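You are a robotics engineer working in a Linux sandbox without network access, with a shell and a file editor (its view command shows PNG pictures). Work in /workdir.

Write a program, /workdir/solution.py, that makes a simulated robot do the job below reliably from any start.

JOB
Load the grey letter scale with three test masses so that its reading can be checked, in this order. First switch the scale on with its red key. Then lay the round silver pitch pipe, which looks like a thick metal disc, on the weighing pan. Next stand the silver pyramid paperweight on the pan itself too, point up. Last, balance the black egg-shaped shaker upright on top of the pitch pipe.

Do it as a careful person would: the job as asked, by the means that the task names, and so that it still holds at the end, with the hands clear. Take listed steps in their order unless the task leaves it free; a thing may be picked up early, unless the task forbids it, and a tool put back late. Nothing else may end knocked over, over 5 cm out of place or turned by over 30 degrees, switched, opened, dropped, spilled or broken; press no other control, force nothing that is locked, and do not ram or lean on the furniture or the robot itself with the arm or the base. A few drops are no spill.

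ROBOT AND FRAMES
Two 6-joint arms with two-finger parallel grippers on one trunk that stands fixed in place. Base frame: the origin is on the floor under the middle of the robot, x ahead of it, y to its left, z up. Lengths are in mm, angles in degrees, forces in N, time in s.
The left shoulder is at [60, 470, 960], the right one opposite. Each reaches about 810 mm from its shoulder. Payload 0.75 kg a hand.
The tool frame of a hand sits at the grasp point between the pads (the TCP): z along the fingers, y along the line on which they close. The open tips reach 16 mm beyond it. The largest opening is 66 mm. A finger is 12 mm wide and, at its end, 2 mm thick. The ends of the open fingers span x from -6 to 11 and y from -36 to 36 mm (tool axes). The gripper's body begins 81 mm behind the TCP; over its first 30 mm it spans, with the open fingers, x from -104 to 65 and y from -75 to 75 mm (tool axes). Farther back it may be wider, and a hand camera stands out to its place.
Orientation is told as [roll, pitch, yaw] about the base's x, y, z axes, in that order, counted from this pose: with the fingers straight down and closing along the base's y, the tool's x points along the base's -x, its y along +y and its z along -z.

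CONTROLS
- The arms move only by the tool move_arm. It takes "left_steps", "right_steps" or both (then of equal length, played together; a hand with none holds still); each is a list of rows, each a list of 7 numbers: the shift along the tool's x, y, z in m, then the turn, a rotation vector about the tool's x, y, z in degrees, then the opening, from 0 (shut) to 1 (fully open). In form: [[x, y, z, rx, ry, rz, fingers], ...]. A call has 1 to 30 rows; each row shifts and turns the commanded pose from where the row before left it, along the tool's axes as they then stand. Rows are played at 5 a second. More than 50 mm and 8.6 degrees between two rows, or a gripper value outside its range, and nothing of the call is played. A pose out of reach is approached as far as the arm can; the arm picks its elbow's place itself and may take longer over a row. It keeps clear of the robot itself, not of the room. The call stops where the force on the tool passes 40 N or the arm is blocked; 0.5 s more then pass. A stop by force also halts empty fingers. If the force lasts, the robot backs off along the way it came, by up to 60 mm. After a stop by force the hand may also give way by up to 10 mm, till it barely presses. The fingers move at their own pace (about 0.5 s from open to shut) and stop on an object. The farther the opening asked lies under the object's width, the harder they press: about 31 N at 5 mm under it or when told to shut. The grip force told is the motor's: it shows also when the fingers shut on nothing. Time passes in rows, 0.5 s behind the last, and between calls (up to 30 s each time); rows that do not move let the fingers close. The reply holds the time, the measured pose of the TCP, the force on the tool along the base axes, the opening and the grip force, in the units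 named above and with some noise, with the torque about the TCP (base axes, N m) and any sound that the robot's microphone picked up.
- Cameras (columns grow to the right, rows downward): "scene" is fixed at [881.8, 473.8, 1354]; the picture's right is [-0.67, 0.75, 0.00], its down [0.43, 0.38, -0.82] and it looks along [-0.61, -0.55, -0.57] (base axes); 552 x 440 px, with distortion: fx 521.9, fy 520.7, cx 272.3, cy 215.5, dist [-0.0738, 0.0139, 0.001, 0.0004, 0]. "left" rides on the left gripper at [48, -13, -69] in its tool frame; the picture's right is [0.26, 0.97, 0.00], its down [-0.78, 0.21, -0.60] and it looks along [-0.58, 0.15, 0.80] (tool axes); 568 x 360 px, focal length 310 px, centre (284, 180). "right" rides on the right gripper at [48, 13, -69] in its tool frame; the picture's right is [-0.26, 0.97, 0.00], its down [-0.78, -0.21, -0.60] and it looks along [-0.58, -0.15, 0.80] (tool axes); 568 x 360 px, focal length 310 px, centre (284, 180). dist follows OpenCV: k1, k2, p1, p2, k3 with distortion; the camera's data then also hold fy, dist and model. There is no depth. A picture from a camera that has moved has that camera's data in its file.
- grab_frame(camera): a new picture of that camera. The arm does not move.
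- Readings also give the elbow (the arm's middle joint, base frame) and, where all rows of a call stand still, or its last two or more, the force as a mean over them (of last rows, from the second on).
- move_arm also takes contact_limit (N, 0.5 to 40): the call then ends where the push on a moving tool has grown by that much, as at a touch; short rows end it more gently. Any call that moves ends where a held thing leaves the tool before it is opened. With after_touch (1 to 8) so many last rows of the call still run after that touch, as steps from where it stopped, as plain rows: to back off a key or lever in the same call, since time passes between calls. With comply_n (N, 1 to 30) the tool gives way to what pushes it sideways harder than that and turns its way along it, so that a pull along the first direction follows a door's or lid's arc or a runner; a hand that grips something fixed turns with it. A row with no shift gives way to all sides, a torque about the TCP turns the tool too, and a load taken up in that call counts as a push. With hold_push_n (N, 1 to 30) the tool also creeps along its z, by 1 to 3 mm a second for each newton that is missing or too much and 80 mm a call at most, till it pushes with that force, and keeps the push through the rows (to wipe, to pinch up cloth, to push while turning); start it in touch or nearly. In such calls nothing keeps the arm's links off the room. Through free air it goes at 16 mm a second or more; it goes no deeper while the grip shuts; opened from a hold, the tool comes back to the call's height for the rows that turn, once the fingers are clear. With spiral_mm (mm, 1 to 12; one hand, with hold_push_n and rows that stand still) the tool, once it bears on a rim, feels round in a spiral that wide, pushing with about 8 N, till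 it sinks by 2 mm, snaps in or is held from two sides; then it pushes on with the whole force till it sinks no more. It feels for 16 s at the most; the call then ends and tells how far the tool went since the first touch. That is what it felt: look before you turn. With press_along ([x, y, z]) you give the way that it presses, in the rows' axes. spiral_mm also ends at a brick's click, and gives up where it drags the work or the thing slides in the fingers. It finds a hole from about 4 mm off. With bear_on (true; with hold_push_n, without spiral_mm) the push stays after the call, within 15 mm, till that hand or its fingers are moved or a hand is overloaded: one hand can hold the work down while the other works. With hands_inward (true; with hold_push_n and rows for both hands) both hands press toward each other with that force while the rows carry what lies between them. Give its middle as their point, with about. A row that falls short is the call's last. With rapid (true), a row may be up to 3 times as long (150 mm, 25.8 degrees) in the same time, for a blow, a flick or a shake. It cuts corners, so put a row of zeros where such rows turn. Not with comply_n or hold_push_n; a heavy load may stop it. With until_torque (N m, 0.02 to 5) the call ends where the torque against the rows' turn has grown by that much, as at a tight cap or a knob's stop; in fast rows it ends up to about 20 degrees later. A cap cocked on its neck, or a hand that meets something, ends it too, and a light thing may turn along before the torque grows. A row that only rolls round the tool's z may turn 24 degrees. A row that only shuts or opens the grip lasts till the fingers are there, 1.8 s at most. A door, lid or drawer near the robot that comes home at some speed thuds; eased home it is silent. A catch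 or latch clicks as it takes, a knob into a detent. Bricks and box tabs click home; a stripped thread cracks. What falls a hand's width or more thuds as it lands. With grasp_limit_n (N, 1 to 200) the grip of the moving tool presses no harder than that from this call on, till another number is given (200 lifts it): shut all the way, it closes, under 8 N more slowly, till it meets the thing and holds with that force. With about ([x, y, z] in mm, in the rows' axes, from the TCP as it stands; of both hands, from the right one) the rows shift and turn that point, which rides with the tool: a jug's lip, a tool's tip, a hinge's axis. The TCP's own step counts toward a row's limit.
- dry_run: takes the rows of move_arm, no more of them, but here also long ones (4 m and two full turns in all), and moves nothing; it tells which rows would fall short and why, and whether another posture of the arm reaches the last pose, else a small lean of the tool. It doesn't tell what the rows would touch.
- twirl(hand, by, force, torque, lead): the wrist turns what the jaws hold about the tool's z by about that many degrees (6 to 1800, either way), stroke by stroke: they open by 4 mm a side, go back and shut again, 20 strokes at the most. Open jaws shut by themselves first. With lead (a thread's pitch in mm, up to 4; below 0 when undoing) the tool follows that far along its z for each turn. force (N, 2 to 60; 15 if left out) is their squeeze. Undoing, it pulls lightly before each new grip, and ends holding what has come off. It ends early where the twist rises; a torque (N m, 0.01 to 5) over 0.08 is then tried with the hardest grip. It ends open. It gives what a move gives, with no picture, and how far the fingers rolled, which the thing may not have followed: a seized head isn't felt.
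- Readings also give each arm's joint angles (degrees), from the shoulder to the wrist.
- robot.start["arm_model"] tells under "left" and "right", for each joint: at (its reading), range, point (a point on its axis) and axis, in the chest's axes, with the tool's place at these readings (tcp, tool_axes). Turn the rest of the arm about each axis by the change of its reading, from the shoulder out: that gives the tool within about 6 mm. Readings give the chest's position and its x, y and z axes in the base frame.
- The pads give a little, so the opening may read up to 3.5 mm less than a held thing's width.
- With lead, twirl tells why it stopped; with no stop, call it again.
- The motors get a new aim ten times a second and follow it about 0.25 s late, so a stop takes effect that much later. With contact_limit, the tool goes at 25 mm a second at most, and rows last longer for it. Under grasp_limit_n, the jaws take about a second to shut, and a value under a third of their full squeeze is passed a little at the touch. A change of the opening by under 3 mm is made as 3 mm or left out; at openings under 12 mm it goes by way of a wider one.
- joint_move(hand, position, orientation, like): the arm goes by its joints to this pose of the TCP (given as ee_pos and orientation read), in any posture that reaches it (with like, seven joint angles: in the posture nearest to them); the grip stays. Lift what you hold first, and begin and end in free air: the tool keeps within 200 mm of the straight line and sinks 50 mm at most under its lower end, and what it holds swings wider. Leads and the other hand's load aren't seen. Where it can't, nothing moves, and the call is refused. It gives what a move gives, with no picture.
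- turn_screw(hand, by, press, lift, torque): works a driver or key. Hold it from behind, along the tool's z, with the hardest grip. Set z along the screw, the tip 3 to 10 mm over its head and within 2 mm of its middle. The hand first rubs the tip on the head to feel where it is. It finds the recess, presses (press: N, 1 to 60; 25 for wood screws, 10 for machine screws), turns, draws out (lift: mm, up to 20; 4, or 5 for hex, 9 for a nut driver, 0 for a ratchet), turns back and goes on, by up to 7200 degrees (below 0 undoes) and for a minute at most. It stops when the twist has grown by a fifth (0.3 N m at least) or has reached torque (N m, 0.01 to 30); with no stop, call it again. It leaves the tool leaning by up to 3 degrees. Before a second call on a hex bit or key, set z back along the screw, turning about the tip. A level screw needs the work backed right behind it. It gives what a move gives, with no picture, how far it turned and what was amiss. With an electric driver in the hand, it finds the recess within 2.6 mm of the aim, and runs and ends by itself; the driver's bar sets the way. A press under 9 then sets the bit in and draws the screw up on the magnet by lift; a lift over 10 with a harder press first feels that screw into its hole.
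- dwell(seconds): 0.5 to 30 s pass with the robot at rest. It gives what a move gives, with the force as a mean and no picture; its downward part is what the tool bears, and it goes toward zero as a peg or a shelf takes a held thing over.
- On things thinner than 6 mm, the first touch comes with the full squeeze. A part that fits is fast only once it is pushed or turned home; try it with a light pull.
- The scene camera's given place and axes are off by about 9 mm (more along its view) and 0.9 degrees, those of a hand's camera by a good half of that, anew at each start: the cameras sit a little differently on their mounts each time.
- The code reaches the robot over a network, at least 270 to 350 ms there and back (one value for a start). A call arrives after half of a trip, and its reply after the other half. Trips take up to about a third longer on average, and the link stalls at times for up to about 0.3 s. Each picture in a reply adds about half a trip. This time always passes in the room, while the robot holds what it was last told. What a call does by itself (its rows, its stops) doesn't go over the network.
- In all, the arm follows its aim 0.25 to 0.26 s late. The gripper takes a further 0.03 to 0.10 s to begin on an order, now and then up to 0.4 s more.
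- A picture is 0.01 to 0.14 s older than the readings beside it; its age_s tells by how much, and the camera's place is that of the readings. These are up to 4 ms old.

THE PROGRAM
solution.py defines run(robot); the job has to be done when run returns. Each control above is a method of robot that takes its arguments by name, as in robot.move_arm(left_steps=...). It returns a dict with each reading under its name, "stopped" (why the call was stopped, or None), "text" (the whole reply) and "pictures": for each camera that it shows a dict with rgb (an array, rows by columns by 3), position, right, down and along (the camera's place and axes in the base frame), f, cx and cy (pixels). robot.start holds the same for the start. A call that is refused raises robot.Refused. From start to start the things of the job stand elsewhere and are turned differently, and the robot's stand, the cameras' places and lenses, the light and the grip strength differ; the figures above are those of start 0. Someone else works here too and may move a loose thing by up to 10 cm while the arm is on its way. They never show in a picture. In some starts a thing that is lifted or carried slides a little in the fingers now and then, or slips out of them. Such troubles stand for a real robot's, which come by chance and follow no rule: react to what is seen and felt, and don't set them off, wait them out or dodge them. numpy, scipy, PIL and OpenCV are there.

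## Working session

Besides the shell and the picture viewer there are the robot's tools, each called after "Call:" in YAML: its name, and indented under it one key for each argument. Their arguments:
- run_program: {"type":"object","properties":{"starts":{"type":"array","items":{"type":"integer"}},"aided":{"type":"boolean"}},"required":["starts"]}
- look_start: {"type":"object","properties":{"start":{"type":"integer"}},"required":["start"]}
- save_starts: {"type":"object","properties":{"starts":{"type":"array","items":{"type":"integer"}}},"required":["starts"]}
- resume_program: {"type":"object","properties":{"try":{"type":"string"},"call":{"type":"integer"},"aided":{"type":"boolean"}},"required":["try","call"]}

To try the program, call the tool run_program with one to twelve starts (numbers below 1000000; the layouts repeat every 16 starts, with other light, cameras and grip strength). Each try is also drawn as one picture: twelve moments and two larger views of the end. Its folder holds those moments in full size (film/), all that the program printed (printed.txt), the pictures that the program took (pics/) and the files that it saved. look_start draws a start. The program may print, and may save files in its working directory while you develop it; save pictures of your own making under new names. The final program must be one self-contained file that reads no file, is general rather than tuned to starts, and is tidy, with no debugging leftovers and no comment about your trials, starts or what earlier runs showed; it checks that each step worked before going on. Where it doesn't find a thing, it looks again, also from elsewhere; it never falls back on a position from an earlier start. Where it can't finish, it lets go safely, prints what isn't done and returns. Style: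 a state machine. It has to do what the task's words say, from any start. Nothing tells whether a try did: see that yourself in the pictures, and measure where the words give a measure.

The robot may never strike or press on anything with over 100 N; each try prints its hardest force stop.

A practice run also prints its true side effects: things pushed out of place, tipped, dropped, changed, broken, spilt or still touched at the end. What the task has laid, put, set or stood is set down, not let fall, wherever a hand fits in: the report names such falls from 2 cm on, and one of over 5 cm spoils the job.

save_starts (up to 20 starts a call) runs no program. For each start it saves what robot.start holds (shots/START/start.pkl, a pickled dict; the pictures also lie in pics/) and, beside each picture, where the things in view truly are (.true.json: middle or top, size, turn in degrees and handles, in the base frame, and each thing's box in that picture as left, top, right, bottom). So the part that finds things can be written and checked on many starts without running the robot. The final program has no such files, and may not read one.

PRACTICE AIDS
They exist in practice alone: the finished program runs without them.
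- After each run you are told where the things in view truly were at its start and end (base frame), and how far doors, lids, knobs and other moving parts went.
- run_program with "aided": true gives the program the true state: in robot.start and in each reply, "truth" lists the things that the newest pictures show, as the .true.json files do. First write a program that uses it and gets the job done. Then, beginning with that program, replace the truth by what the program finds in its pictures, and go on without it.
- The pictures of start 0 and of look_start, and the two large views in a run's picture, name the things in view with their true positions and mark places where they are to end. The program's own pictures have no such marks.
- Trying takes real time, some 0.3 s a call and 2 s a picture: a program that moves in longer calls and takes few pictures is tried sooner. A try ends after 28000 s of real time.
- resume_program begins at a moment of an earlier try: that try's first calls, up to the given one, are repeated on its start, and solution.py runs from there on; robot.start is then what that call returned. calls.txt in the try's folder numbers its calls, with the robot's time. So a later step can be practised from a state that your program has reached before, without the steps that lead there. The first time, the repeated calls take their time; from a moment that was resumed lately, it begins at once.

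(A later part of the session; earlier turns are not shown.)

```bash
cd /workdir && cat build.sh && ./build.sh final && wc -l solution.py && grep -n "note(" solution.py | head; sed -n 1,420p solution.py
```

```text
#!/bin/bash
cd /workdir
if [ "$1" = final ]; then cat src/*.py | grep -v '^ *note(' > solution.py; else cat src/*.py devtail.py > solution.py; fi
python3 -c "import solution"
python3 lint.py
name trouble 1249
name trouble 1248
unused set()
long [] lines 1674
1652 solution.py
"""Switch the letter scale on and load it with the pitch pipe, the paperweight and the shaker.

The scene camera finds the scale and the things.  The working hand then calibrates its camera on
its own fingers and its joints on the scale, and takes every thing under that camera's eye.
Job at the end of the file is the state machine.  Lengths are in mm, angles in degrees, and poses
are 4 x 4 matrices in the base frame.
"""
from collections import namedtuple

import cv2
import numpy as np
from scipy.spatial.transform import Rotation

UP = np.array([0.0, 0.0, 1.0])
FLAT = np.array([1.0, 1.0, 0.0])
FINGERS_DOWN = np.diag([-1.0, 1.0, -1.0])


# ---------------------------------------------------------------------------- geometry

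def frame(rotation=np.eye(3), origin=(0, 0, 0)):
    pose = np.eye(4)
    pose[:3, :3], pose[:3, 3] = rotation, origin
    return pose


def inverse(pose):
    return frame(pose[:3, :3].T, -pose[:3, :3].T @ pose[:3, 3])


def turn(vector):
    return cv2.Rodrigues(np.radians(np.asarray(vector, float)))[0]


def turn_vector(rotation):
    return Rotation.from_matrix(rotation).as_rotvec(degrees=True)


def standing(origin, yaw=0.0):
    return frame(turn(yaw * UP), origin)


def apply(pose, points):
    return np.asarray(points) @ pose[:3, :3].T + pose[:3, 3]


def shifted(pose, by):
    return frame(pose[:3, :3], pose[:3, 3] + by)


def nudged(pose, change):
    """The pose shifted by change[:3] and turned about its own origin by change[3:]."""
    return frame(turn(change[3:6]) @ pose[:3, :3], pose[:3, 3] + change[:3])


def leeway(*spreads):
    """The changes that a fit may make to a pose, from the likely size of each of the six."""
    return np.diag(spreads)[np.flatnonzero(spreads)].astype(float)


def between(a, b, share):
    return nudged(a, share * np.r_[b[:3, 3] - a[:3, 3], turn_vector(b[:3, :3] @ a[:3, :3].T)])


def length(vectors):
    return np.linalg.norm(vectors, axis=-1)


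def unit(vectors):
    return vectors / (length(vectors)[..., None] + 1e-9)


def heading(vector):
    return np.degrees(np.arctan2(vector[1], vector[0]))


def wrap(angle, period=360):
    return (angle + period / 2) % period - period / 2


def apart(a, b):
    """The level distance between two poses."""
    return length(a[:2, 3] - b[:2, 3])


def lean(pose):
    return np.degrees(np.arccos(np.clip(pose[2, 2], -1, 1)))


def has_fallen(pose):
    return lean(pose) > 20


def has_moved(a, b, distance):
    return apart(a, b) > distance or a[:3, 2] @ b[:3, 2] < 0.95


def ring(radius, z, count):
    angles = np.arange(count) * 2 * np.pi / count
    return np.c_[radius * np.cos(angles), radius * np.sin(angles), np.full(count, z)]


def rectangle(x0, x1, y0, y1, z):
    return np.array([(x0, y0, z), (x1, y0, z), (x1, y1, z), (x0, y1, z)], float)


def grid(*axes):
    return np.stack(np.meshgrid(*axes, indexing="ij"), -1).reshape(-1, len(axes)).astype(float)


def ramp(value, low, high):
    return np.clip((value - low) / (high - low), 0, 1)


def robust_fit(residuals, guess, spread, tolerance=1.5, rounds=3):
    """Gauss-Newton with a Cauchy loss; each unknown is expected within its spread of zero."""
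    spread = np.asarray(spread, float)
    x = np.array(guess, float)
    for _ in range(rounds):
        r = residuals(x)
        slopes = np.array([residuals(x + step) - r for step in 1e-3 * np.eye(len(x))]).T / 1e-3
        weighted = slopes.T / (1 + (r / tolerance) ** 2)
        x -= np.linalg.solve(weighted @ slopes + np.diag(spread ** -2),
                             weighted @ r + x / spread ** 2)
    return x


# ---------------------------------------------------------------------------- what things look like

# Points on a shape's edges, their tangents (anticlockwise as seen) and what lies inside each.
Edges = namedtuple("Edges", "points tangents inside")
# Poses of a mass over a point of the ground: some to scan with, the scan's step, all of them, and
# the share of the outline that has to be in sight for a full score.
Stances = namedtuple("Stances", "rough step fine in_sight", defaults=[0.9])
ANY, BRIGHT, DARK, RED, METAL = range(5)
INWARD_COLOUR = unit(np.array([(0, 0, 0), (1, 1, 1), (-1, -1, -1), (0.85, -0.37, -0.37),
                               (-0.43, 0.17, 0.89)]))


def join(*parts):
    return Edges(*(np.concatenate(field) for field in zip(*parts)))


def only(edges, chosen):
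    return Edges(*(field[chosen] for field in edges))


def line(a, b, count, inside):
    share = ((np.arange(count) + 1) / (count + 1))[:, None]
    return Edges(a + share * (b - a), np.tile(unit(b - a), (count, 1)), np.full(count, inside))


def polygon(corners, spacing, inside):
    return join(*(line(a, b, max(1, round(length(b - a) / spacing)), inside)
                  for a, b in zip(corners, np.roll(corners, -1, 0))))


def silhouette(skin, eye, count, inside):
    """The outline of a convex body as seen from a point."""
    ahead = unit(skin.mean(0) - eye)
    across = unit(np.cross(ahead, np.eye(3)[np.argmin(np.abs(ahead))]))
    rays = skin - eye
    seen = np.c_[rays @ across, rays @ np.cross(across, ahead)] / (rays @ ahead)[:, None]
    order = cv2.convexHull(1000 * seen.astype(np.float32), returnPoints=False).ravel()
    order = np.r_[order, order[0]]
    way = np.r_[0, np.cumsum(length(np.diff(seen[order], axis=0)))]
    at = np.interp((np.arange(count) + 0.5) / count * way[-1], way, np.arange(len(way)))
    a, b = skin[order[at.astype(int)]], skin[order[at.astype(int) + 1]]
    return Edges(a + (at % 1)[:, None] * (b - a), unit(b - a), np.full(count, inside))


def disc_outline(bottom, top, eye):
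    """A metal disc's silhouette, and the edge between its side and a face that shows."""
    face = polygon(top if eye[2] > 0 else bottom, 5, ANY)
    sight = unit(eye - face.points)
    shows = ((sight * face.points * FLAT).sum(-1) > 0) & (np.abs(sight[:, 2]) > 0.2)
    return join(silhouette(np.r_[bottom, top], eye, 36, METAL), only(face, shows))


def upright(yaws):
    return Stances([np.eye(4)], 2.0, [standing((0, 0, 0), yaw) for yaw in yaws], 0.6)


def tipped(skin, level, leans, yaw_step, rolls=(0,)):
    """Poses with a level of the axis over the origin and with the skin touching the ground."""
    poses = [frame(turn(yaw * UP) @ turn((0, angle, 0)) @ turn(roll * UP))
             for angle, yaw, roll in grid(leans, range(0, 360, yaw_step), rolls)]
    return [shifted(pose, -apply(pose, level * UP) * FLAT - apply(pose, skin).min(0) * UP)
            for pose in poses]


class Shape:
    """A rigid thing.  Its frame has z up and, for a test mass, the origin in the foot's middle.

    A mass is gripped at the level of its waist, with the finger tips lower than that by its bite.
    """

    def outline(self, eye, fallen):
        """The edges that show from a point, all in the shape's own frame."""
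        return self.all_edges

    def edges(self, pose, eye):
        own = self.outline(apply(inverse(pose), eye), has_fallen(pose))
        return Edges(apply(pose, own.points), own.tangents @ pose[:3, :3].T, own.inside)


class Scale(Shape):
    """The origin is in the middle of the pan's top, and the keys lie toward -y."""
    name = "letter scale"
    height = 33.0
    half_pan = np.array([85.0, 68.0])
    key = np.array([35.0, -95.0, -6.8])
    display = rectangle(-70, 10.2, -105.9, -83.6, -9.7)
    pan = rectangle(-84.8, 84.8, -67.6, 67.6, -0.3)
    all_edges = join(line(pan[0], pan[1], 16, BRIGHT), line(pan[1], pan[2], 13, ANY),
                     line(pan[2], pan[3], 16, ANY), line(pan[3], pan[0], 13, ANY),
                     polygon(display, 6, BRIGHT),
                     polygon(rectangle(25, 45, -104.1, -85.9, -6.8), 5, RED))


class PitchPipe(Shape):
    """A metal disc with a label on its top."""
    name = "pitch pipe"
    radius, height, waist, bite = 30.0, 16.0, 7.0, 5.0
    profile = np.array([(30, 0), (30, 16)], float)
    bottom, top = ring(29.7, 0.6, 40), ring(29.7, 15.4, 40)
    rim, label = polygon(top, 5, METAL), polygon(rectangle(-15.5, 15.5, -6, 6, 16), 4, ANY)
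    stances = upright(range(0, 180, 15))
    fallen = Stances(tipped(np.r_[bottom, top], 8, (52,), 30), 4.0,
                     tipped(np.r_[bottom, top], 8, (40, 53, 66), 10, range(0, 180, 20)))

    def outline(self, eye, fallen):
        return join(disc_outline(self.bottom, self.top, eye) if fallen else self.rim, self.label)


class Paperweight(Shape):
    """A four-sided spire on a twelve-sided metal base."""
    name = "paperweight"
    radius, height, waist, bite = 28.8, 72.0, 4.5, 4.0
    profile = np.array([(28, 0), (28, 8), (24.7, 10), (3.3, 72)])
    bottom, top = ring(27.6, 1.2, 24), ring(27.6, 8.6, 24)
    base = join(polygon(ring(28.8, 7.7, 12), 4, METAL), polygon(ring(24.7, 10, 4), 7, ANY))
    ridges = join(*(line(a, b, 6, ANY) for a, b in zip(ring(24.7, 10, 4), ring(3.3, 72, 4))))
    stances = upright(range(0, 90, 6))
    fallen = Stances(tipped(np.r_[bottom, top], 4, (42, 111), 12), 4.0,
                     tipped(np.r_[bottom, top], 4, (40, 111), 6, range(0, 90, 15)))

    def outline(self, eye, fallen):
        if not fallen:
            return self.unhidden(join(self.base, self.ridges), eye)
        base = self.unhidden(disc_outline(self.bottom, self.top, eye), eye, base_radius=0)
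        ridges = self.unhidden(self.ridges, eye, grazing=0.12)
        return join(base, ridges, ridges)  # twice, for the base may look like any grey strip

    @staticmethod
    def unhidden(edges, eye, base_radius=27, grazing=0.0):
        """The edges whose lines of sight pass the base, and do more than graze the spire."""
        steps = np.arange(3, 80, 4)[:, None]
        sight = edges.points + steps[..., None] * unit(eye - edges.points)
        width = np.interp(sight[..., 2], (10, 72), (24.2, 2.8), left=-np.inf, right=-np.inf)
        in_spire = np.abs(sight[..., :2]).sum(-1) < width + grazing * steps
        in_base = (length(sight[..., :2]) < base_radius) & (np.abs(sight[..., 2] - 4) < 3.5)
        return only(edges, ~(in_spire | in_base).any(0))


class Shaker(Shape):
    """A black egg with a flat foot, known by its silhouette."""
    name = "shaker"
    radius, height, waist, bite = 27.5, 68.0, 20.5, 11.5
    profile = np.array([(15.5, 0), (27.2, 20.5), (19.8, 57), (10.3, 64.5), (0.5, 68)])
    skin = np.vstack([ring(r, z, 32) for r, z in profile])
    stances = upright([0])
    fallen = Stances(tipped(skin, 30, (67, 102), 45), 5.0, tipped(skin, 30, (42, 67, 102), 12))

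    def outline(self, eye, fallen):
        return silhouette(self.skin, eye, 48, DARK)


SCALE, PIPE, PAPERWEIGHT, SHAKER = Scale(), PitchPipe(), Paperweight(), Shaker()
MASSES = (PIPE, PAPERWEIGHT, SHAKER)

TIPS = np.array([4.1, 0.0, 15.5])  # midway between the finger tips, in the tool frame


def finger_corners(gap, side):
    """A finger's silhouette in the tool frame: down its back, across its tip, up its face."""
    corners = np.array([(17, 18.7, -23.6), (9, 2.1, 15.5), (9, -0.2, 15.5), (-0.7, -0.2, 15.5),
                        (-14.7, 3.7, -23.6)])
    return (corners + (0, gap / 2, 0)) * (1, side, 1)


def finger_edges(gap):
    parts = []
    for side in (-1, 1):
        corners = finger_corners(gap, side)
        parts += [line(*corners[i:i + 2][::side], count, DARK)
                  for i, count in ((0, 16), (2, 5), (3, 16))]
    return join(*parts)


# ---------------------------------------------------------------------------- pictures

Found = namedtuple("Found", "score pose")
EdgeMarks = namedtuple("EdgeMarks", "pixels normals weights")
NOTHING = Found(0.0, np.eye(4))
STANDING, LYING = leeway(5, 5, 0.6, 0, 0, 10), leeway(5, 5, 2, 3, 3, 10)


def better(*finds):
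    return max(finds, key=lambda found: found.score)


def camera_pose(picture):
    axes = np.array([picture["right"], picture["down"], picture["along"]]).T
    return frame(Rotation.from_matrix(axes).as_matrix(), picture["position"])


def warmth(log_colour):
    """Log of red over blue: about 0.9 on wood and under 0.4 on anything grey."""
    return log_colour[..., 0] - log_colour[..., 2]


class View:
    """A picture with the pose of its camera; finds shapes in it by their edges."""

    def __init__(self, picture, pose):
        self.pose = pose
        self.focal = np.array([picture["f"], picture.get("fy", picture["f"])])
        self.centre = np.array([picture["cx"], picture["cy"]]) - 0.5
        self.distortion = np.array(picture.get("dist", np.zeros(5)), float)
        self.image = cv2.GaussianBlur(np.asarray(picture["rgb"], np.float32), (0, 0), 0.8)
        self.free = np.zeros(self.image.shape[:2], np.float32)
        self.free[3:-3, 3:-3] = 1
        self._softened = {}

    @property
    def eye(self):
        return self.pose[:3, 3]

    def project(self, points, pose=None):
        own = apply(inverse(self.pose if pose is None else pose), points)
        flat = own[..., :2] / np.maximum(own[..., 2:], 1)
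        if self.distortion.any():
            k1, k2, p1, p2, k3 = self.distortion
            x, y = flat[..., :1], flat[..., 1:]
            r = np.minimum(x * x + y * y, 1.5)
            flat = flat * (1 + r * (k1 + r * (k2 + r * k3))) + np.concatenate(
                [2 * p1 * x * y + p2 * (r + 2 * x * x), p1 * (r + 2 * y * y) + 2 * p2 * x * y], -1)
        return flat * self.focal + self.centre

    def point_at(self, pixel, z):
        flat = ((pixel - self.centre) / self.focal).reshape(1, 1, 2)
        flat = cv2.undistortPoints(flat, np.eye(3), self.distortion).ravel()
        ray = self.pose[:3, :3] @ np.r_[flat, 1]
        return self.eye + ray * (z - self.eye[2]) / ray[2]

    def pixels_per_mm(self, point):
        return self.focal[0] / max((point - self.eye) @ self.pose[:3, 2], 70)

    @staticmethod
    def sample(image, pixels):
        flat = np.clip(pixels.reshape(-1, 2), -10, 10000).astype(np.float32)
        table = np.pad(flat, ((0, -len(flat) % 256), (0, 0))).reshape(-1, 256, 2)
        values = cv2.remap(image, table, None, cv2.INTER_LINEAR, borderMode=cv2.BORDER_REPLICATE)
        values = values.reshape((-1,) + image.shape[2:])[:len(flat)]
        return values.reshape(pixels.shape[:-1] + image.shape[2:])

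    def hide(self, pixels, margin=4):
        hull = cv2.convexHull(np.clip(pixels, -1e4, 1e4).round().astype(np.int32))
        cv2.fillConvexPoly(self.free, hull, 0)
        cv2.polylines(self.free, [hull], True, 0, 2 * margin + 1)

    def hide_fingers(self, mount, gap):
        for side in (-1, 1):
            corners = self.project(finger_corners(gap, side), mount)
            corners[[0, 4]] += 6 * (corners[[0, 4]] - corners[[1, 3]])
            self.hide(corners)

    def hide_arm(self, arm):
        hand = apply(arm.pose, np.r_[grid((-104, 65), (-75, 75), (-81, -150)),
                                     grid((0,), (-38, 38), (16,))])
        self.hide(self.project(hand))
        joints = [arm.shoulder, arm.elbow, apply(arm.pose, arm.wrist), hand.mean(0)]
        for link in zip(joints, joints[1:]):
            self.hide(self.project(np.array(link)), round(45 * self.pixels_per_mm(link[1])))

    def wood_around(self, points):
        """The share of the surroundings of each point that has the colour of wood."""
        around = self.project(points[:, None] + ring(50, 0, 8))
        return ramp(warmth(self.sample(self.softened(8.0), around)), 0.45, 0.65).mean(-1)

    def share_in_sight(self, points):
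        return self.sample(self.free, self.project(points)).mean(-1)

    def inward(self, edges):
        along = unit(self.project(edges.points + 0.2 * edges.tangents) - self.project(edges.points))
        return np.stack([along[:, 1], -along[:, 0]], -1)

    def softened(self, probe):
        if probe not in self._softened:
            self._softened[probe] = np.log(cv2.GaussianBlur(self.image, (0, 0), 0.4 * probe) + 8)
        return self._softened[probe]

    def match(self, edges, shifts, slack, in_sight=0.6):
        """How well, from 0 to 1, the edges show within slack (mm) of each shifted place."""
        probe = float(np.clip(round(slack * self.pixels_per_mm(edges.points.mean(0))), 1.5, 8))
        pixels, step = self.project(edges.points + shifts[:, None]), probe * self.inward(edges)
        inner, outer = (self.sample(self.softened(probe), pixels + s) for s in (step, -step))
        change = inner - outer
        lighter = change.mean(-1)
        differs = ramp(length(change), 0.07, 0.4)
        greyer = ramp(-warmth(change), 0.05, 0.25)
        metal = np.maximum(greyer, differs * ramp(warmth(outer), 0.65, 0.45))
        evidence = np.choose(edges.inside, [
            differs, ramp(lighter, 0.05, 0.35),
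            ramp(-lighter, 0.05, 0.4) * ramp(inner.mean(-1), np.log(110), np.log(75)),
            ramp(change[..., 0] - change[..., 1], 0.05, 0.35),
            metal * ramp(warmth(inner), 0.75, 0.55)])
        free = self.sample(self.free, pixels)
        return (evidence * free).sum(-1) / np.maximum(free.sum(-1), in_sight * len(edges.points))
```

```bash
cd /workdir && sed -n 420,860p solution.py
```

```text
        return (evidence * free).sum(-1) / np.maximum(free.sum(-1), in_sight * len(edges.points))

    def marks(self, edges, reach):
        """Where the picture has each edge, within reach (pixels) of where it is expected."""
        pixels, normals = self.project(edges.points), self.inward(edges)
        offsets = np.arange(-round(2 * reach) - 3, round(2 * reach) + 4) / 2
        profile = self.sample(self.image, pixels[:, None] + offsets[:, None] * normals[:, None])
        slope = profile[:, 2:] - profile[:, :-2]
        on_grey = warmth(np.log(profile[:, 0] + 8)) < 0.5
        unsigned = (edges.inside == ANY) | ((edges.inside == METAL) & on_grey)
        rise = np.where(unsigned[:, None], length(slope),
                        np.einsum("ijk,ik->ij", slope, INWARD_COLOUR[edges.inside]))
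        before, here, after, offsets = rise[:, :-2], rise[:, 1:-1], rise[:, 2:], offsets[2:-2]
        peaks = np.maximum(here, 0) * (here >= before) * (here >= after)
        best = np.arange(len(pixels)), np.argmax(peaks * np.exp(-0.5 * (offsets / reach) ** 2), 1)
        bend = np.minimum(before[best] - 2 * here[best] + after[best], -1e-6)
        offset = offsets[best[1]] + np.clip((before[best] - after[best]) / (4 * bend), -0.5, 0.5)
        found = pixels + offset[:, None] * normals
        free = self.sample(self.free, pixels) * self.sample(self.free, found)
        return EdgeMarks(found, normals, ramp(peaks[best], 2, 9) * free)

    def misfit(self, points, marks, pose=None):
        """The weighted distances of points from their marks, in units of a mark's precision."""
        away = ((self.project(points, pose) - marks.pixels) * marks.normals).sum(-1)
        return away * marks.weights / 0.5

    def refine(self, shape, pose, ways, slack=2.5):
        """Fit a shape's pose to the picture, by changes of the given ways."""
        amounts = np.zeros(len(ways))
        for share in (1, 0.6, 0.35):
            now = nudged(pose, amounts @ ways)
            edges = shape.edges(now, self.eye)
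            marks = self.marks(edges, max(share * slack * self.pixels_per_mm(now[:3, 3]), 1.5))
            own = apply(inverse(now), edges.points)
            amounts = robust_fit(lambda x: self.misfit(apply(nudged(pose, x @ ways), own), marks),
                                 amounts, np.ones(len(ways)), tolerance=4 * share, rounds=2)
        pose = nudged(pose, amounts @ ways)
        return Found(self.judge(shape, pose), pose)

    def judge(self, shape, pose):
        """From 0 to 1: whether the shape's edges are there, and exactly in their place."""
        edges = shape.edges(pose, self.eye)
        room = 0.7 + 0.5 * self.pixels_per_mm(pose[:3, 3])
        marks, pixels = self.marks(edges, 2.5 * room), self.project(edges.points)
        exact = marks.weights * ramp(length(marks.pixels - pixels), 1.5 * room, 0.7 * room)
        in_sight = max(self.share_in_sight(edges.points), 0.6)
        return float(np.sqrt(self.match(edges, np.zeros((1, 3)), 1.5)[0] * exact.mean() / in_sight))

    def best_of(self, shape, poses, shifts, slack):
        scores = np.array([self.match(shape.edges(pose, self.eye), shifts, slack)
                           for pose in poses])
        i, j = np.unravel_index(scores.argmax(), scores.shape)
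        return Found(scores[i, j], shifted(poses[i], shifts[j]))

    def find_mass(self, shape, stances, around, radius, plausible):
        """The best match on the level of a point and near it, weighted by how plausible it is."""
        tile, step = 40.0, stances.step
        shifts = grid(*[np.arange(-tile / 2, tile / 2, step)] * 2, [0])
        count = np.ceil(radius / tile - 0.5)
        trials = [np.zeros((1, 7))]  # score, place, direction of the mass's axis
        for middle in around + tile * grid(*[np.arange(-count, count + 1)] * 2, [0]):
            places = middle + shifts
            for stance in stances.rough * bool(self.share_in_sight(middle + 2 * shifts[::7])):
                weights = plausible(places, stance[:3, 2]) * (length(places - around) <= radius)
                if weights.any():
                    edges = shape.edges(shifted(stance, middle), self.eye)
                    telling = only(edges, (edges.inside != ANY) | has_fallen(stance))
                    scores = self.match(telling, shifts, 1.1 * step, stances.in_sight)
                    trials.append(np.c_[weights * scores, places, 0 * places + stance[:3, 2]])
        scores, places, axes = np.split(np.vstack(trials), (1, 4), axis=1)
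        best = NOTHING
        for _ in range(8):
            if scores.max() < max(0.2, best.score - 0.25):
                break
            place, axis = places[scores.argmax()], axes[scores.argmax()]
            scores[(length(places - place) < 7) & (axes @ axis > 0.9)] = 0
            poses = [shifted(pose, place) for pose in stances.fine if pose[:3, 2] @ axis > 0.8]
            guess = self.best_of(shape, poses, 0.75 * step * grid(*[range(-2, 3)] * 2, [0]), 1.8)
            score, pose = self.refine(shape, guess.pose, STANDING if axis[2] == 1 else LYING)
            in_sight = max(self.share_in_sight(shape.edges(pose, self.eye).points), 0.6)
            score *= min(in_sight / stances.in_sight, 1) * plausible(place[None], axis)[0]
            best = better(best, Found(score, pose))
        return best

    def find_scale(self, heights):
        """Try every red spot as the scale's key, at every height and turn."""
        colour = np.log(self.image + 8)
        red = ((colour[..., 0] - colour[..., 1] > 0.5) & (colour[..., 1] - colour[..., 2] < 0.4)
               & (self.image[..., 0] > 60))
        red = cv2.morphologyEx(red.astype(np.uint8), cv2.MORPH_CLOSE, np.ones((5, 5)))
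        _, _, stats, middles = cv2.connectedComponentsWithStats(red)
        best = NOTHING
        for area, pixel in zip(stats[1:, cv2.CC_STAT_AREA], middles[1:]):
            keys = np.array([self.point_at(pixel, z + SCALE.key[2]) for z in heights])
            key = keys.mean(0)
            if area < 12 or not 60 < area / self.pixels_per_mm(key) ** 2 < 1100:
                continue
            poses = [standing(key, yaw) @ frame(origin=-SCALE.key) for yaw in range(0, 360, 3)]
            best = better(best, self.best_of(SCALE, poses, keys - key, 5))
        return best

    def locate_scale(self, heights, ways, guess=None):
        """The scale where it is expected if it shows there, or else wherever it does."""
        def fitted(pose):
            return self.refine(SCALE, self.refine(SCALE, pose, ways, 9).pose, ways, 4)

        found = NOTHING if guess is None else fitted(guess)
        if found.score < 0.85:
            other = self.find_scale(heights)
            found = better(found, fitted(other.pose)) if other.score else found
        return found

    def display_contrast(self, scale):
        """How much darker the darkest marks on the display are than it, or None if hidden."""
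        low, high = SCALE.display[0] + (20, 4, 0), SCALE.display[2] - (20, 4, 0)
        xs, ys = np.arange(low[0], high[0], 0.5), np.arange(low[1], high[1], 0.5)
        points = apply(scale, grid(xs, ys, [low[2]]))
        if self.share_in_sight(points) < 0.99:
            return None
        grey = np.log(self.sample(self.image, self.project(points)).mean(-1) + 8)
        marks = cv2.morphologyEx(grey.reshape(len(xs), len(ys)), cv2.MORPH_BLACKHAT,
                                 np.ones((13, 13)))
        return float(np.percentile(marks, 98))


def calibrate_mount(pictures, mount, gap):
    """The hand camera's true pose in the tool frame, from where it sees the open fingers."""
    views = [View(picture, mount) for picture in pictures]
    mean = View({**pictures[0], "rgb": np.mean([view.image for view in views], 0)}, mount)
    edges = finger_edges(gap)
    shifts = grid(*[np.arange(-21, 21.1, 1.5)] * 3)
    change = np.r_[-shifts[mean.match(edges, shifts, 1.2).argmax()], 0, 0, 0]
    for reach in (6, 4, 2.5, 2):
        for view in views:
            view.pose = nudged(mount, change)
        marks = [view.marks(edges, reach) for view in views]
        change = robust_fit(
            lambda x: np.concatenate([mean.misfit(edges.points, m, nudged(mount, x))
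                                      for m in marks]),
            change, (5, 5, 5, 0.25, 0.25, 0.25), tolerance=reach / 2)
    return nudged(mount, change)


# ---------------------------------------------------------------------------- the arm

class Trouble(Exception):
    """A step did not work."""


class DeadEnd(Trouble):
    """A step did not work, and trying it again is unlikely to help."""


def hand_axes(yaw, tilt):
    """Fingers that close level and lean by tilt from straight down toward the heading yaw."""
    return turn((0, 0, yaw)) @ turn((0, -tilt, 0)) @ FINGERS_DOWN


class Arm:
    """One arm, moved by true poses: it allows for its joints' offsets, sag and friction."""
    JOINTS = [0, 1, 3, 4, 5, 6]
    SHOULDER, ELBOW, WRIST = 1, 2, 4
    # How far a joint's command has to lead it: always, and on top of that the way it moves.
    SAG = np.array([0, -1.15, -0.25, 0, -0.05, 0])
    FRICTION = np.array([0.2, 0.95, 0.45, 0.18, 0.35, 0.3])
    OFFSET_SPREAD = (0.8, 0.6, 0.8, 3, 2, 3, 1.5, 1.5, 1.5)

    def __init__(self, robot, side):
        self.robot, self.side = robot, side
        model = robot.start["arm_model"][side]
        chest = frame(np.array(robot.start["chest axes"]).T, robot.start["chest position"])
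        self.home = np.array(model["at"])[self.JOINTS]
        self.pivots = apply(chest, np.array(model["point"])[self.JOINTS])
        self.axes = unit(np.array(model["axis"])[self.JOINTS] @ chest[:3, :3].T)
        tool_axes = Rotation.from_matrix(chest[:3, :3] @ np.array(model["tool_axes"]).T)
        self.home_pose = frame(tool_axes.as_matrix(), apply(chest, model["tcp"]))
        self.shoulder, elbow, wrist = self.pivots[[self.SHOULDER, self.ELBOW, self.WRIST]]
        self.span = length(elbow - self.shoulder) + length(wrist - elbow)
        self.wrist = apply(inverse(self.home_pose), wrist)
        self.offsets = np.zeros(9)  # of the six joints and of the tool
        self.sag, self.friction = self.SAG.copy(), self.FRICTION.copy()
        self.drift = np.zeros(6)  # the way each joint moved last, from -1 to 1
        self.command, self.anchored = None, False
        self.opening = 1.0
        self.read(robot.start)
        self.told_mount = inverse(self.read_pose) @ camera_pose(robot.start["pictures"][side])
        self.mount = self.told_mount

    def chain(self, joints):
        """The tool's pose at these joint angles, and its Jacobian per degree."""
        link, axes, pivots = np.eye(4), [], []
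        for axis, pivot, angle in zip(self.axes, self.pivots, joints - self.home):
            axes.append(link[:3, :3] @ axis)
            pivots.append(apply(link, pivot))
            rotation = turn(axis * angle)
            link = link @ frame(rotation, pivot - rotation @ pivot)
        pose = link @ self.home_pose
        return pose, np.c_[np.radians(np.cross(axes, pose[:3, 3] - pivots)), axes].T

    def solve(self, pose, joints):
        for attempt in range(60):
            now, jacobian = self.chain(joints)
            miss = np.r_[pose[:3, 3] - now[:3, 3], turn_vector(pose[:3, :3] @ now[:3, :3].T)]
            if length(miss) < (1e-3 if attempt < 30 else 0.5):
                return joints
            step = np.linalg.solve(jacobian.T @ jacobian + 1e-4 * np.eye(6), jacobian.T @ miss)
            joints = joints + step * min(1, 10 / np.abs(step).max())
        raise Trouble("a pose is out of reach")

    def true_pose(self, joints, offsets):
        return self.chain(joints + offsets[:6])[0] @ frame(origin=offsets[6:9])

    def joints_for(self, pose, near):
        bare = pose @ frame(origin=-self.offsets[6:])
        return self.solve(bare, near + self.offsets[:6]) - self.offsets[:6]

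    @property
    def pose(self):
        return self.true_pose(self.joints, self.offsets)

    @property
    def tips(self):
        return apply(self.pose, TIPS)

    @property
    def yaw(self):
        return heading(self.pose[:3, 1]) - 90

    def spare_reach(self, pose):
        return self.span - length(apply(pose, self.wrist) - self.shoulder)

    def wrist_bend(self, pose):
        """About how far the wrist is from straight, where its joints would swing wildly."""
        wrist = apply(pose, self.wrist) - self.shoulder
        across = unit(np.cross(UP, wrist))
        droop = np.degrees(np.arccos(min(length(wrist) / self.span, 1)))
        down = np.cross(turn(droop * across) @ unit(wrist), pose[:3, 2]) @ across
        return np.degrees(np.hypot(max(down, 0), pose[:3, 2] @ across) + min(down, 0) / 2)

    def within_reach(self, pose, spare=38):
        """The pose, leaning outward about its finger tips as far as the reach demands."""
        tips = apply(pose, TIPS)
        outward = turn(np.cross(unit((tips - self.shoulder) * FLAT), UP))
        while self.spare_reach(pose) < spare and lean(pose) > 115:
            pose = frame(outward, tips - outward @ tips) @ pose
        return pose

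    def read(self, reply):
        angles = Rotation.from_euler("xyz", reply[f"{self.side}_orientation"], degrees=True)
        self.read_pose = frame(angles.as_matrix() @ FINGERS_DOWN, reply[f"{self.side}_ee_pos"])
        self.joints = np.array(reply[f"{self.side}_joint angles"])[self.JOINTS]
        if self.spare_reach(self.read_pose) > 3:  # the pose is told more finely than the joints
            self.joints = self.solve(self.read_pose, self.joints)
        self.gap = reply[f"{self.side}_finger_gap"]
        self.push = reply.get(f"{self.side}_mean force", reply[f"{self.side}_force"])[2]
        self.elbow = np.array(reply[f"{self.side}_elbow"])
        self.clicked = "click" in str(reply.get("heard"))

    def anchor(self):
        """Command a known pose unless the commanded one is known, for rows count from that."""
        if self.anchored:
            return
        likely = self.chain(self.joints + self.sag)[0]
        pose = shifted(likely, 10 * UP)
        angles = Rotation.from_matrix(pose[:3, :3] @ FINGERS_DOWN).as_euler("xyz", degrees=True)
        try:
            self.read(self.robot.joint_move(hand=self.side, position=pose[:3, 3].tolist(),
                                            orientation=angles.tolist(),
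                                            like=np.insert(self.joints, 2, 0).tolist()))
            self.command = pose
        except self.robot.Refused:
            self.command = likely
        self.drift, self.anchored = np.zeros(6), True

    def play(self, commands, rest=2):
        """Send commanded poses as rows, then stand still for some rows."""
        rows = []
        for command in commands:
            step = inverse(self.command) @ command
            spin = turn_vector(step[:3, :3])
            count = int(max(length(step[:3, 3]) / 48, length(spin) / 8)) + 1
            rows += [[*(turn(-spin * i / count) @ step[:3, 3] / count / 1000).tolist(),
                      *(spin / count).tolist(), self.opening] for i in range(count)]
            self.command = command
        rows += [[0.0] * 6 + [self.opening]] * rest
        for first in range(0, len(rows), 30):
            reply = self.robot.move_arm(**{f"{self.side}_steps": rows[first:first + 30]})
            self.read(reply)
            if reply["stopped"]:
                self.command, self.anchored = self.read_pose, False
                if "left the tool" in reply["stopped"]:
                    raise Trouble("the load slipped")
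                raise DeadEnd("the arm was stopped on its way")
            if self.anchored and "out of reach" in reply["text"]:
                self.anchored = False
                raise Trouble("the arm fell short of a pose")

    def move(self, *waypoints, speed=150):
        """Go through true poses on straight lines at a speed in mm/s."""
        commands, joints, last = [], self.joints, self.pose
        drift = self.drift
        for waypoint in waypoints:
            step = inverse(last) @ waypoint
            way = max(length(step[:3, 3]), 3 * length(turn_vector(step[:3, :3])))
            count = int(5 * way / speed) + 1
            for i in range(count):
                pose = self.within_reach(between(last, waypoint, (i + 1) / count), 8)
                before, joints = joints, self.joints_for(pose, joints)
                drift = np.clip(drift + 20 * (joints - before), -1, 1)
                commands.append(self.chain(joints + self.sag + self.friction * drift)[0])
            last = waypoint
        self.drift = drift
        self.play(commands)

    def settle(self, *waypoints, speed=150, within=4.0):
        """Move through free air, and learn the shoulder's sag and friction from the miss."""
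        goal = waypoints[-1]
        for _ in range(3):
            self.move(*waypoints, speed=speed)
            miss = self.pose[:3, 3] - goal[:3, 3]
            lag = np.degrees(miss[2] / length((goal[:3, 3] - self.shoulder) * FLAT))
            lag, way = np.clip(lag, -0.8, 0.8), self.drift[self.SHOULDER]
            if abs(way) == 1:
                self.sag[self.SHOULDER] = np.clip(self.sag[self.SHOULDER] + 0.55 * lag, -2.8, 0)
                self.friction[self.SHOULDER] = np.clip(
                    self.friction[self.SHOULDER] + 0.3 * lag * way, 0.2, 1.8)
            if length(miss) <= within:
                return
            waypoints, speed = (goal,), 60

    def sink(self, depth):
        """Command the hand lower and return how far it really went."""
        before = self.tips[2]
        self.play([shifted(self.command, -depth * UP * share) for share in (0.5, 1)])
        return before - self.tips[2]

    def lower(self, level, beyond):
        """Lower the tips in steps to a level and beyond; tells whether something bore the hand."""
        held_back, free_push = 0.0, self.push
        while self.tips[2] > level - beyond:
            held_back = max(held_back + 2.1 - self.sink(2.5), 0)
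            free_push = free_push if held_back else self.push
            doubt = ramp(self.tips[2] - level, 2, 8)  # above the level it may be mere friction
            if held_back > 3 + 12 * doubt or self.push - max(free_push, 0) > 6 + 12 * doubt:
                self.play([shifted(self.command, held_back * UP)], rest=0)
                return True
        return False

    def press(self, level):
        """Press down on a key whose top is at a level, till it clicks or goes no farther."""
        for _ in range(24):
            self.sink(2.0)
            if self.clicked or self.push > 30 or self.tips[2] < level - 9:
                return

    def fit_offsets(self, sights, scale):
        """Find the offsets and the scale's pose that explain all sights of the scale."""
        def scale_at(x):
            return nudged(scale, np.r_[x[9:12], 0, 0, x[12]])

        def misfits(x):
            points = apply(scale_at(x), SCALE.all_edges.points)
            return np.concatenate([
                view.misfit(points, marks, self.true_pose(joints, x) @ self.mount) / 3
                for view, joints, marks in sights])

        x = np.r_[self.offsets, np.zeros(4)]
        for tolerance in (100, 3, 0.7):
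            x = robust_fit(misfits, x, (*self.OFFSET_SPREAD, 50, 50, 50, 10), tolerance)
        self.offsets = x[:9]
        for view, joints, _ in sights:
            view.pose = self.true_pose(joints, x) @ self.mount
        return scale_at(x), np.abs(misfits(x)).mean()

    def grip(self, opening):
        self.opening = opening
        self.play([], rest=4)

    def picture(self):
        return self.robot.grab_frame(camera=self.side)["pictures"][self.side]

    def view(self, picture=None):
        view = View(picture or self.picture(), self.pose @ self.mount)
        view.hide_fingers(self.mount, self.gap)
        return view

    def looking_at(self, point, distance, lowest, least_tilt=0, roll=0):
        """A pose, not under a height, from which a point shows just ahead of the finger tips."""
        sight = unit(TIPS + (3, 0, 0) - self.mount[:3, 3])
        for tilt in range(least_tilt, 61):
            for farther in np.arange(distance, distance + 300, 10):
                origin = point
                for _ in range(3):
                    axes = hand_axes(heading(origin - self.shoulder), tilt) @ turn((0, 0, roll))
                    origin = point - axes @ (self.mount[:3, 3] + farther * sight)
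                if origin[2] >= lowest:
                    break
            pose = frame(axes, origin)
            outward = unit((point - self.shoulder) * FLAT)
            outreach = ((apply(pose, [self.wrist, TIPS]) - self.shoulder) @ outward).min()
            if origin[2] >= lowest and self.spare_reach(pose) > 38 and outreach > 170:
                return pose
        raise Trouble("the hand cannot look there")


# ---------------------------------------------------------------------------- what stands where

def distance_from(shape, pose, points):
    """About how far each point is from a shape."""
    own = apply(inverse(pose), points)
    if shape is SCALE:
        boxes = (((0, 0, -17), (85, 69, 17)), ((0, -94, -20), (85, 26, 13)))
        beyond = np.array([np.abs(own - middle) - half for middle, half in boxes])
        return (length(np.maximum(beyond, 0)) + np.minimum(beyond.max(-1), 0)).min(0)
    levels = np.linspace(0, shape.height, 10)
    radii = np.interp(levels, shape.profile[:, 1], shape.profile[:, 0])
    aside = np.maximum(length(own[:, :2])[:, None] - radii, 0)
    return np.hypot(aside, own[:, 2:] - levels).min(1)


class World:
    """Where the scale and the masses were last seen, kept up to date from pictures."""
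    SURE, LIKELY = 0.7, 0.55  # scores of a match

    def __init__(self, scale, shoulder):
        self.places, self.shoulder = {SCALE: scale}, shoulder
        self.unsteady = set()  # the masses that may have fallen over
        self.empty = {shape: [] for shape in MASSES}  # where a closer look did not show it

    @property
    def scale(self):
        return self.places[SCALE]

    @property
    def desk(self):
        return self.scale[2, 3] - SCALE.height

    def without(self, *shapes):
        return {shape: pose for shape, pose in self.places.items() if shape not in shapes}

    def safe_height(self):
```

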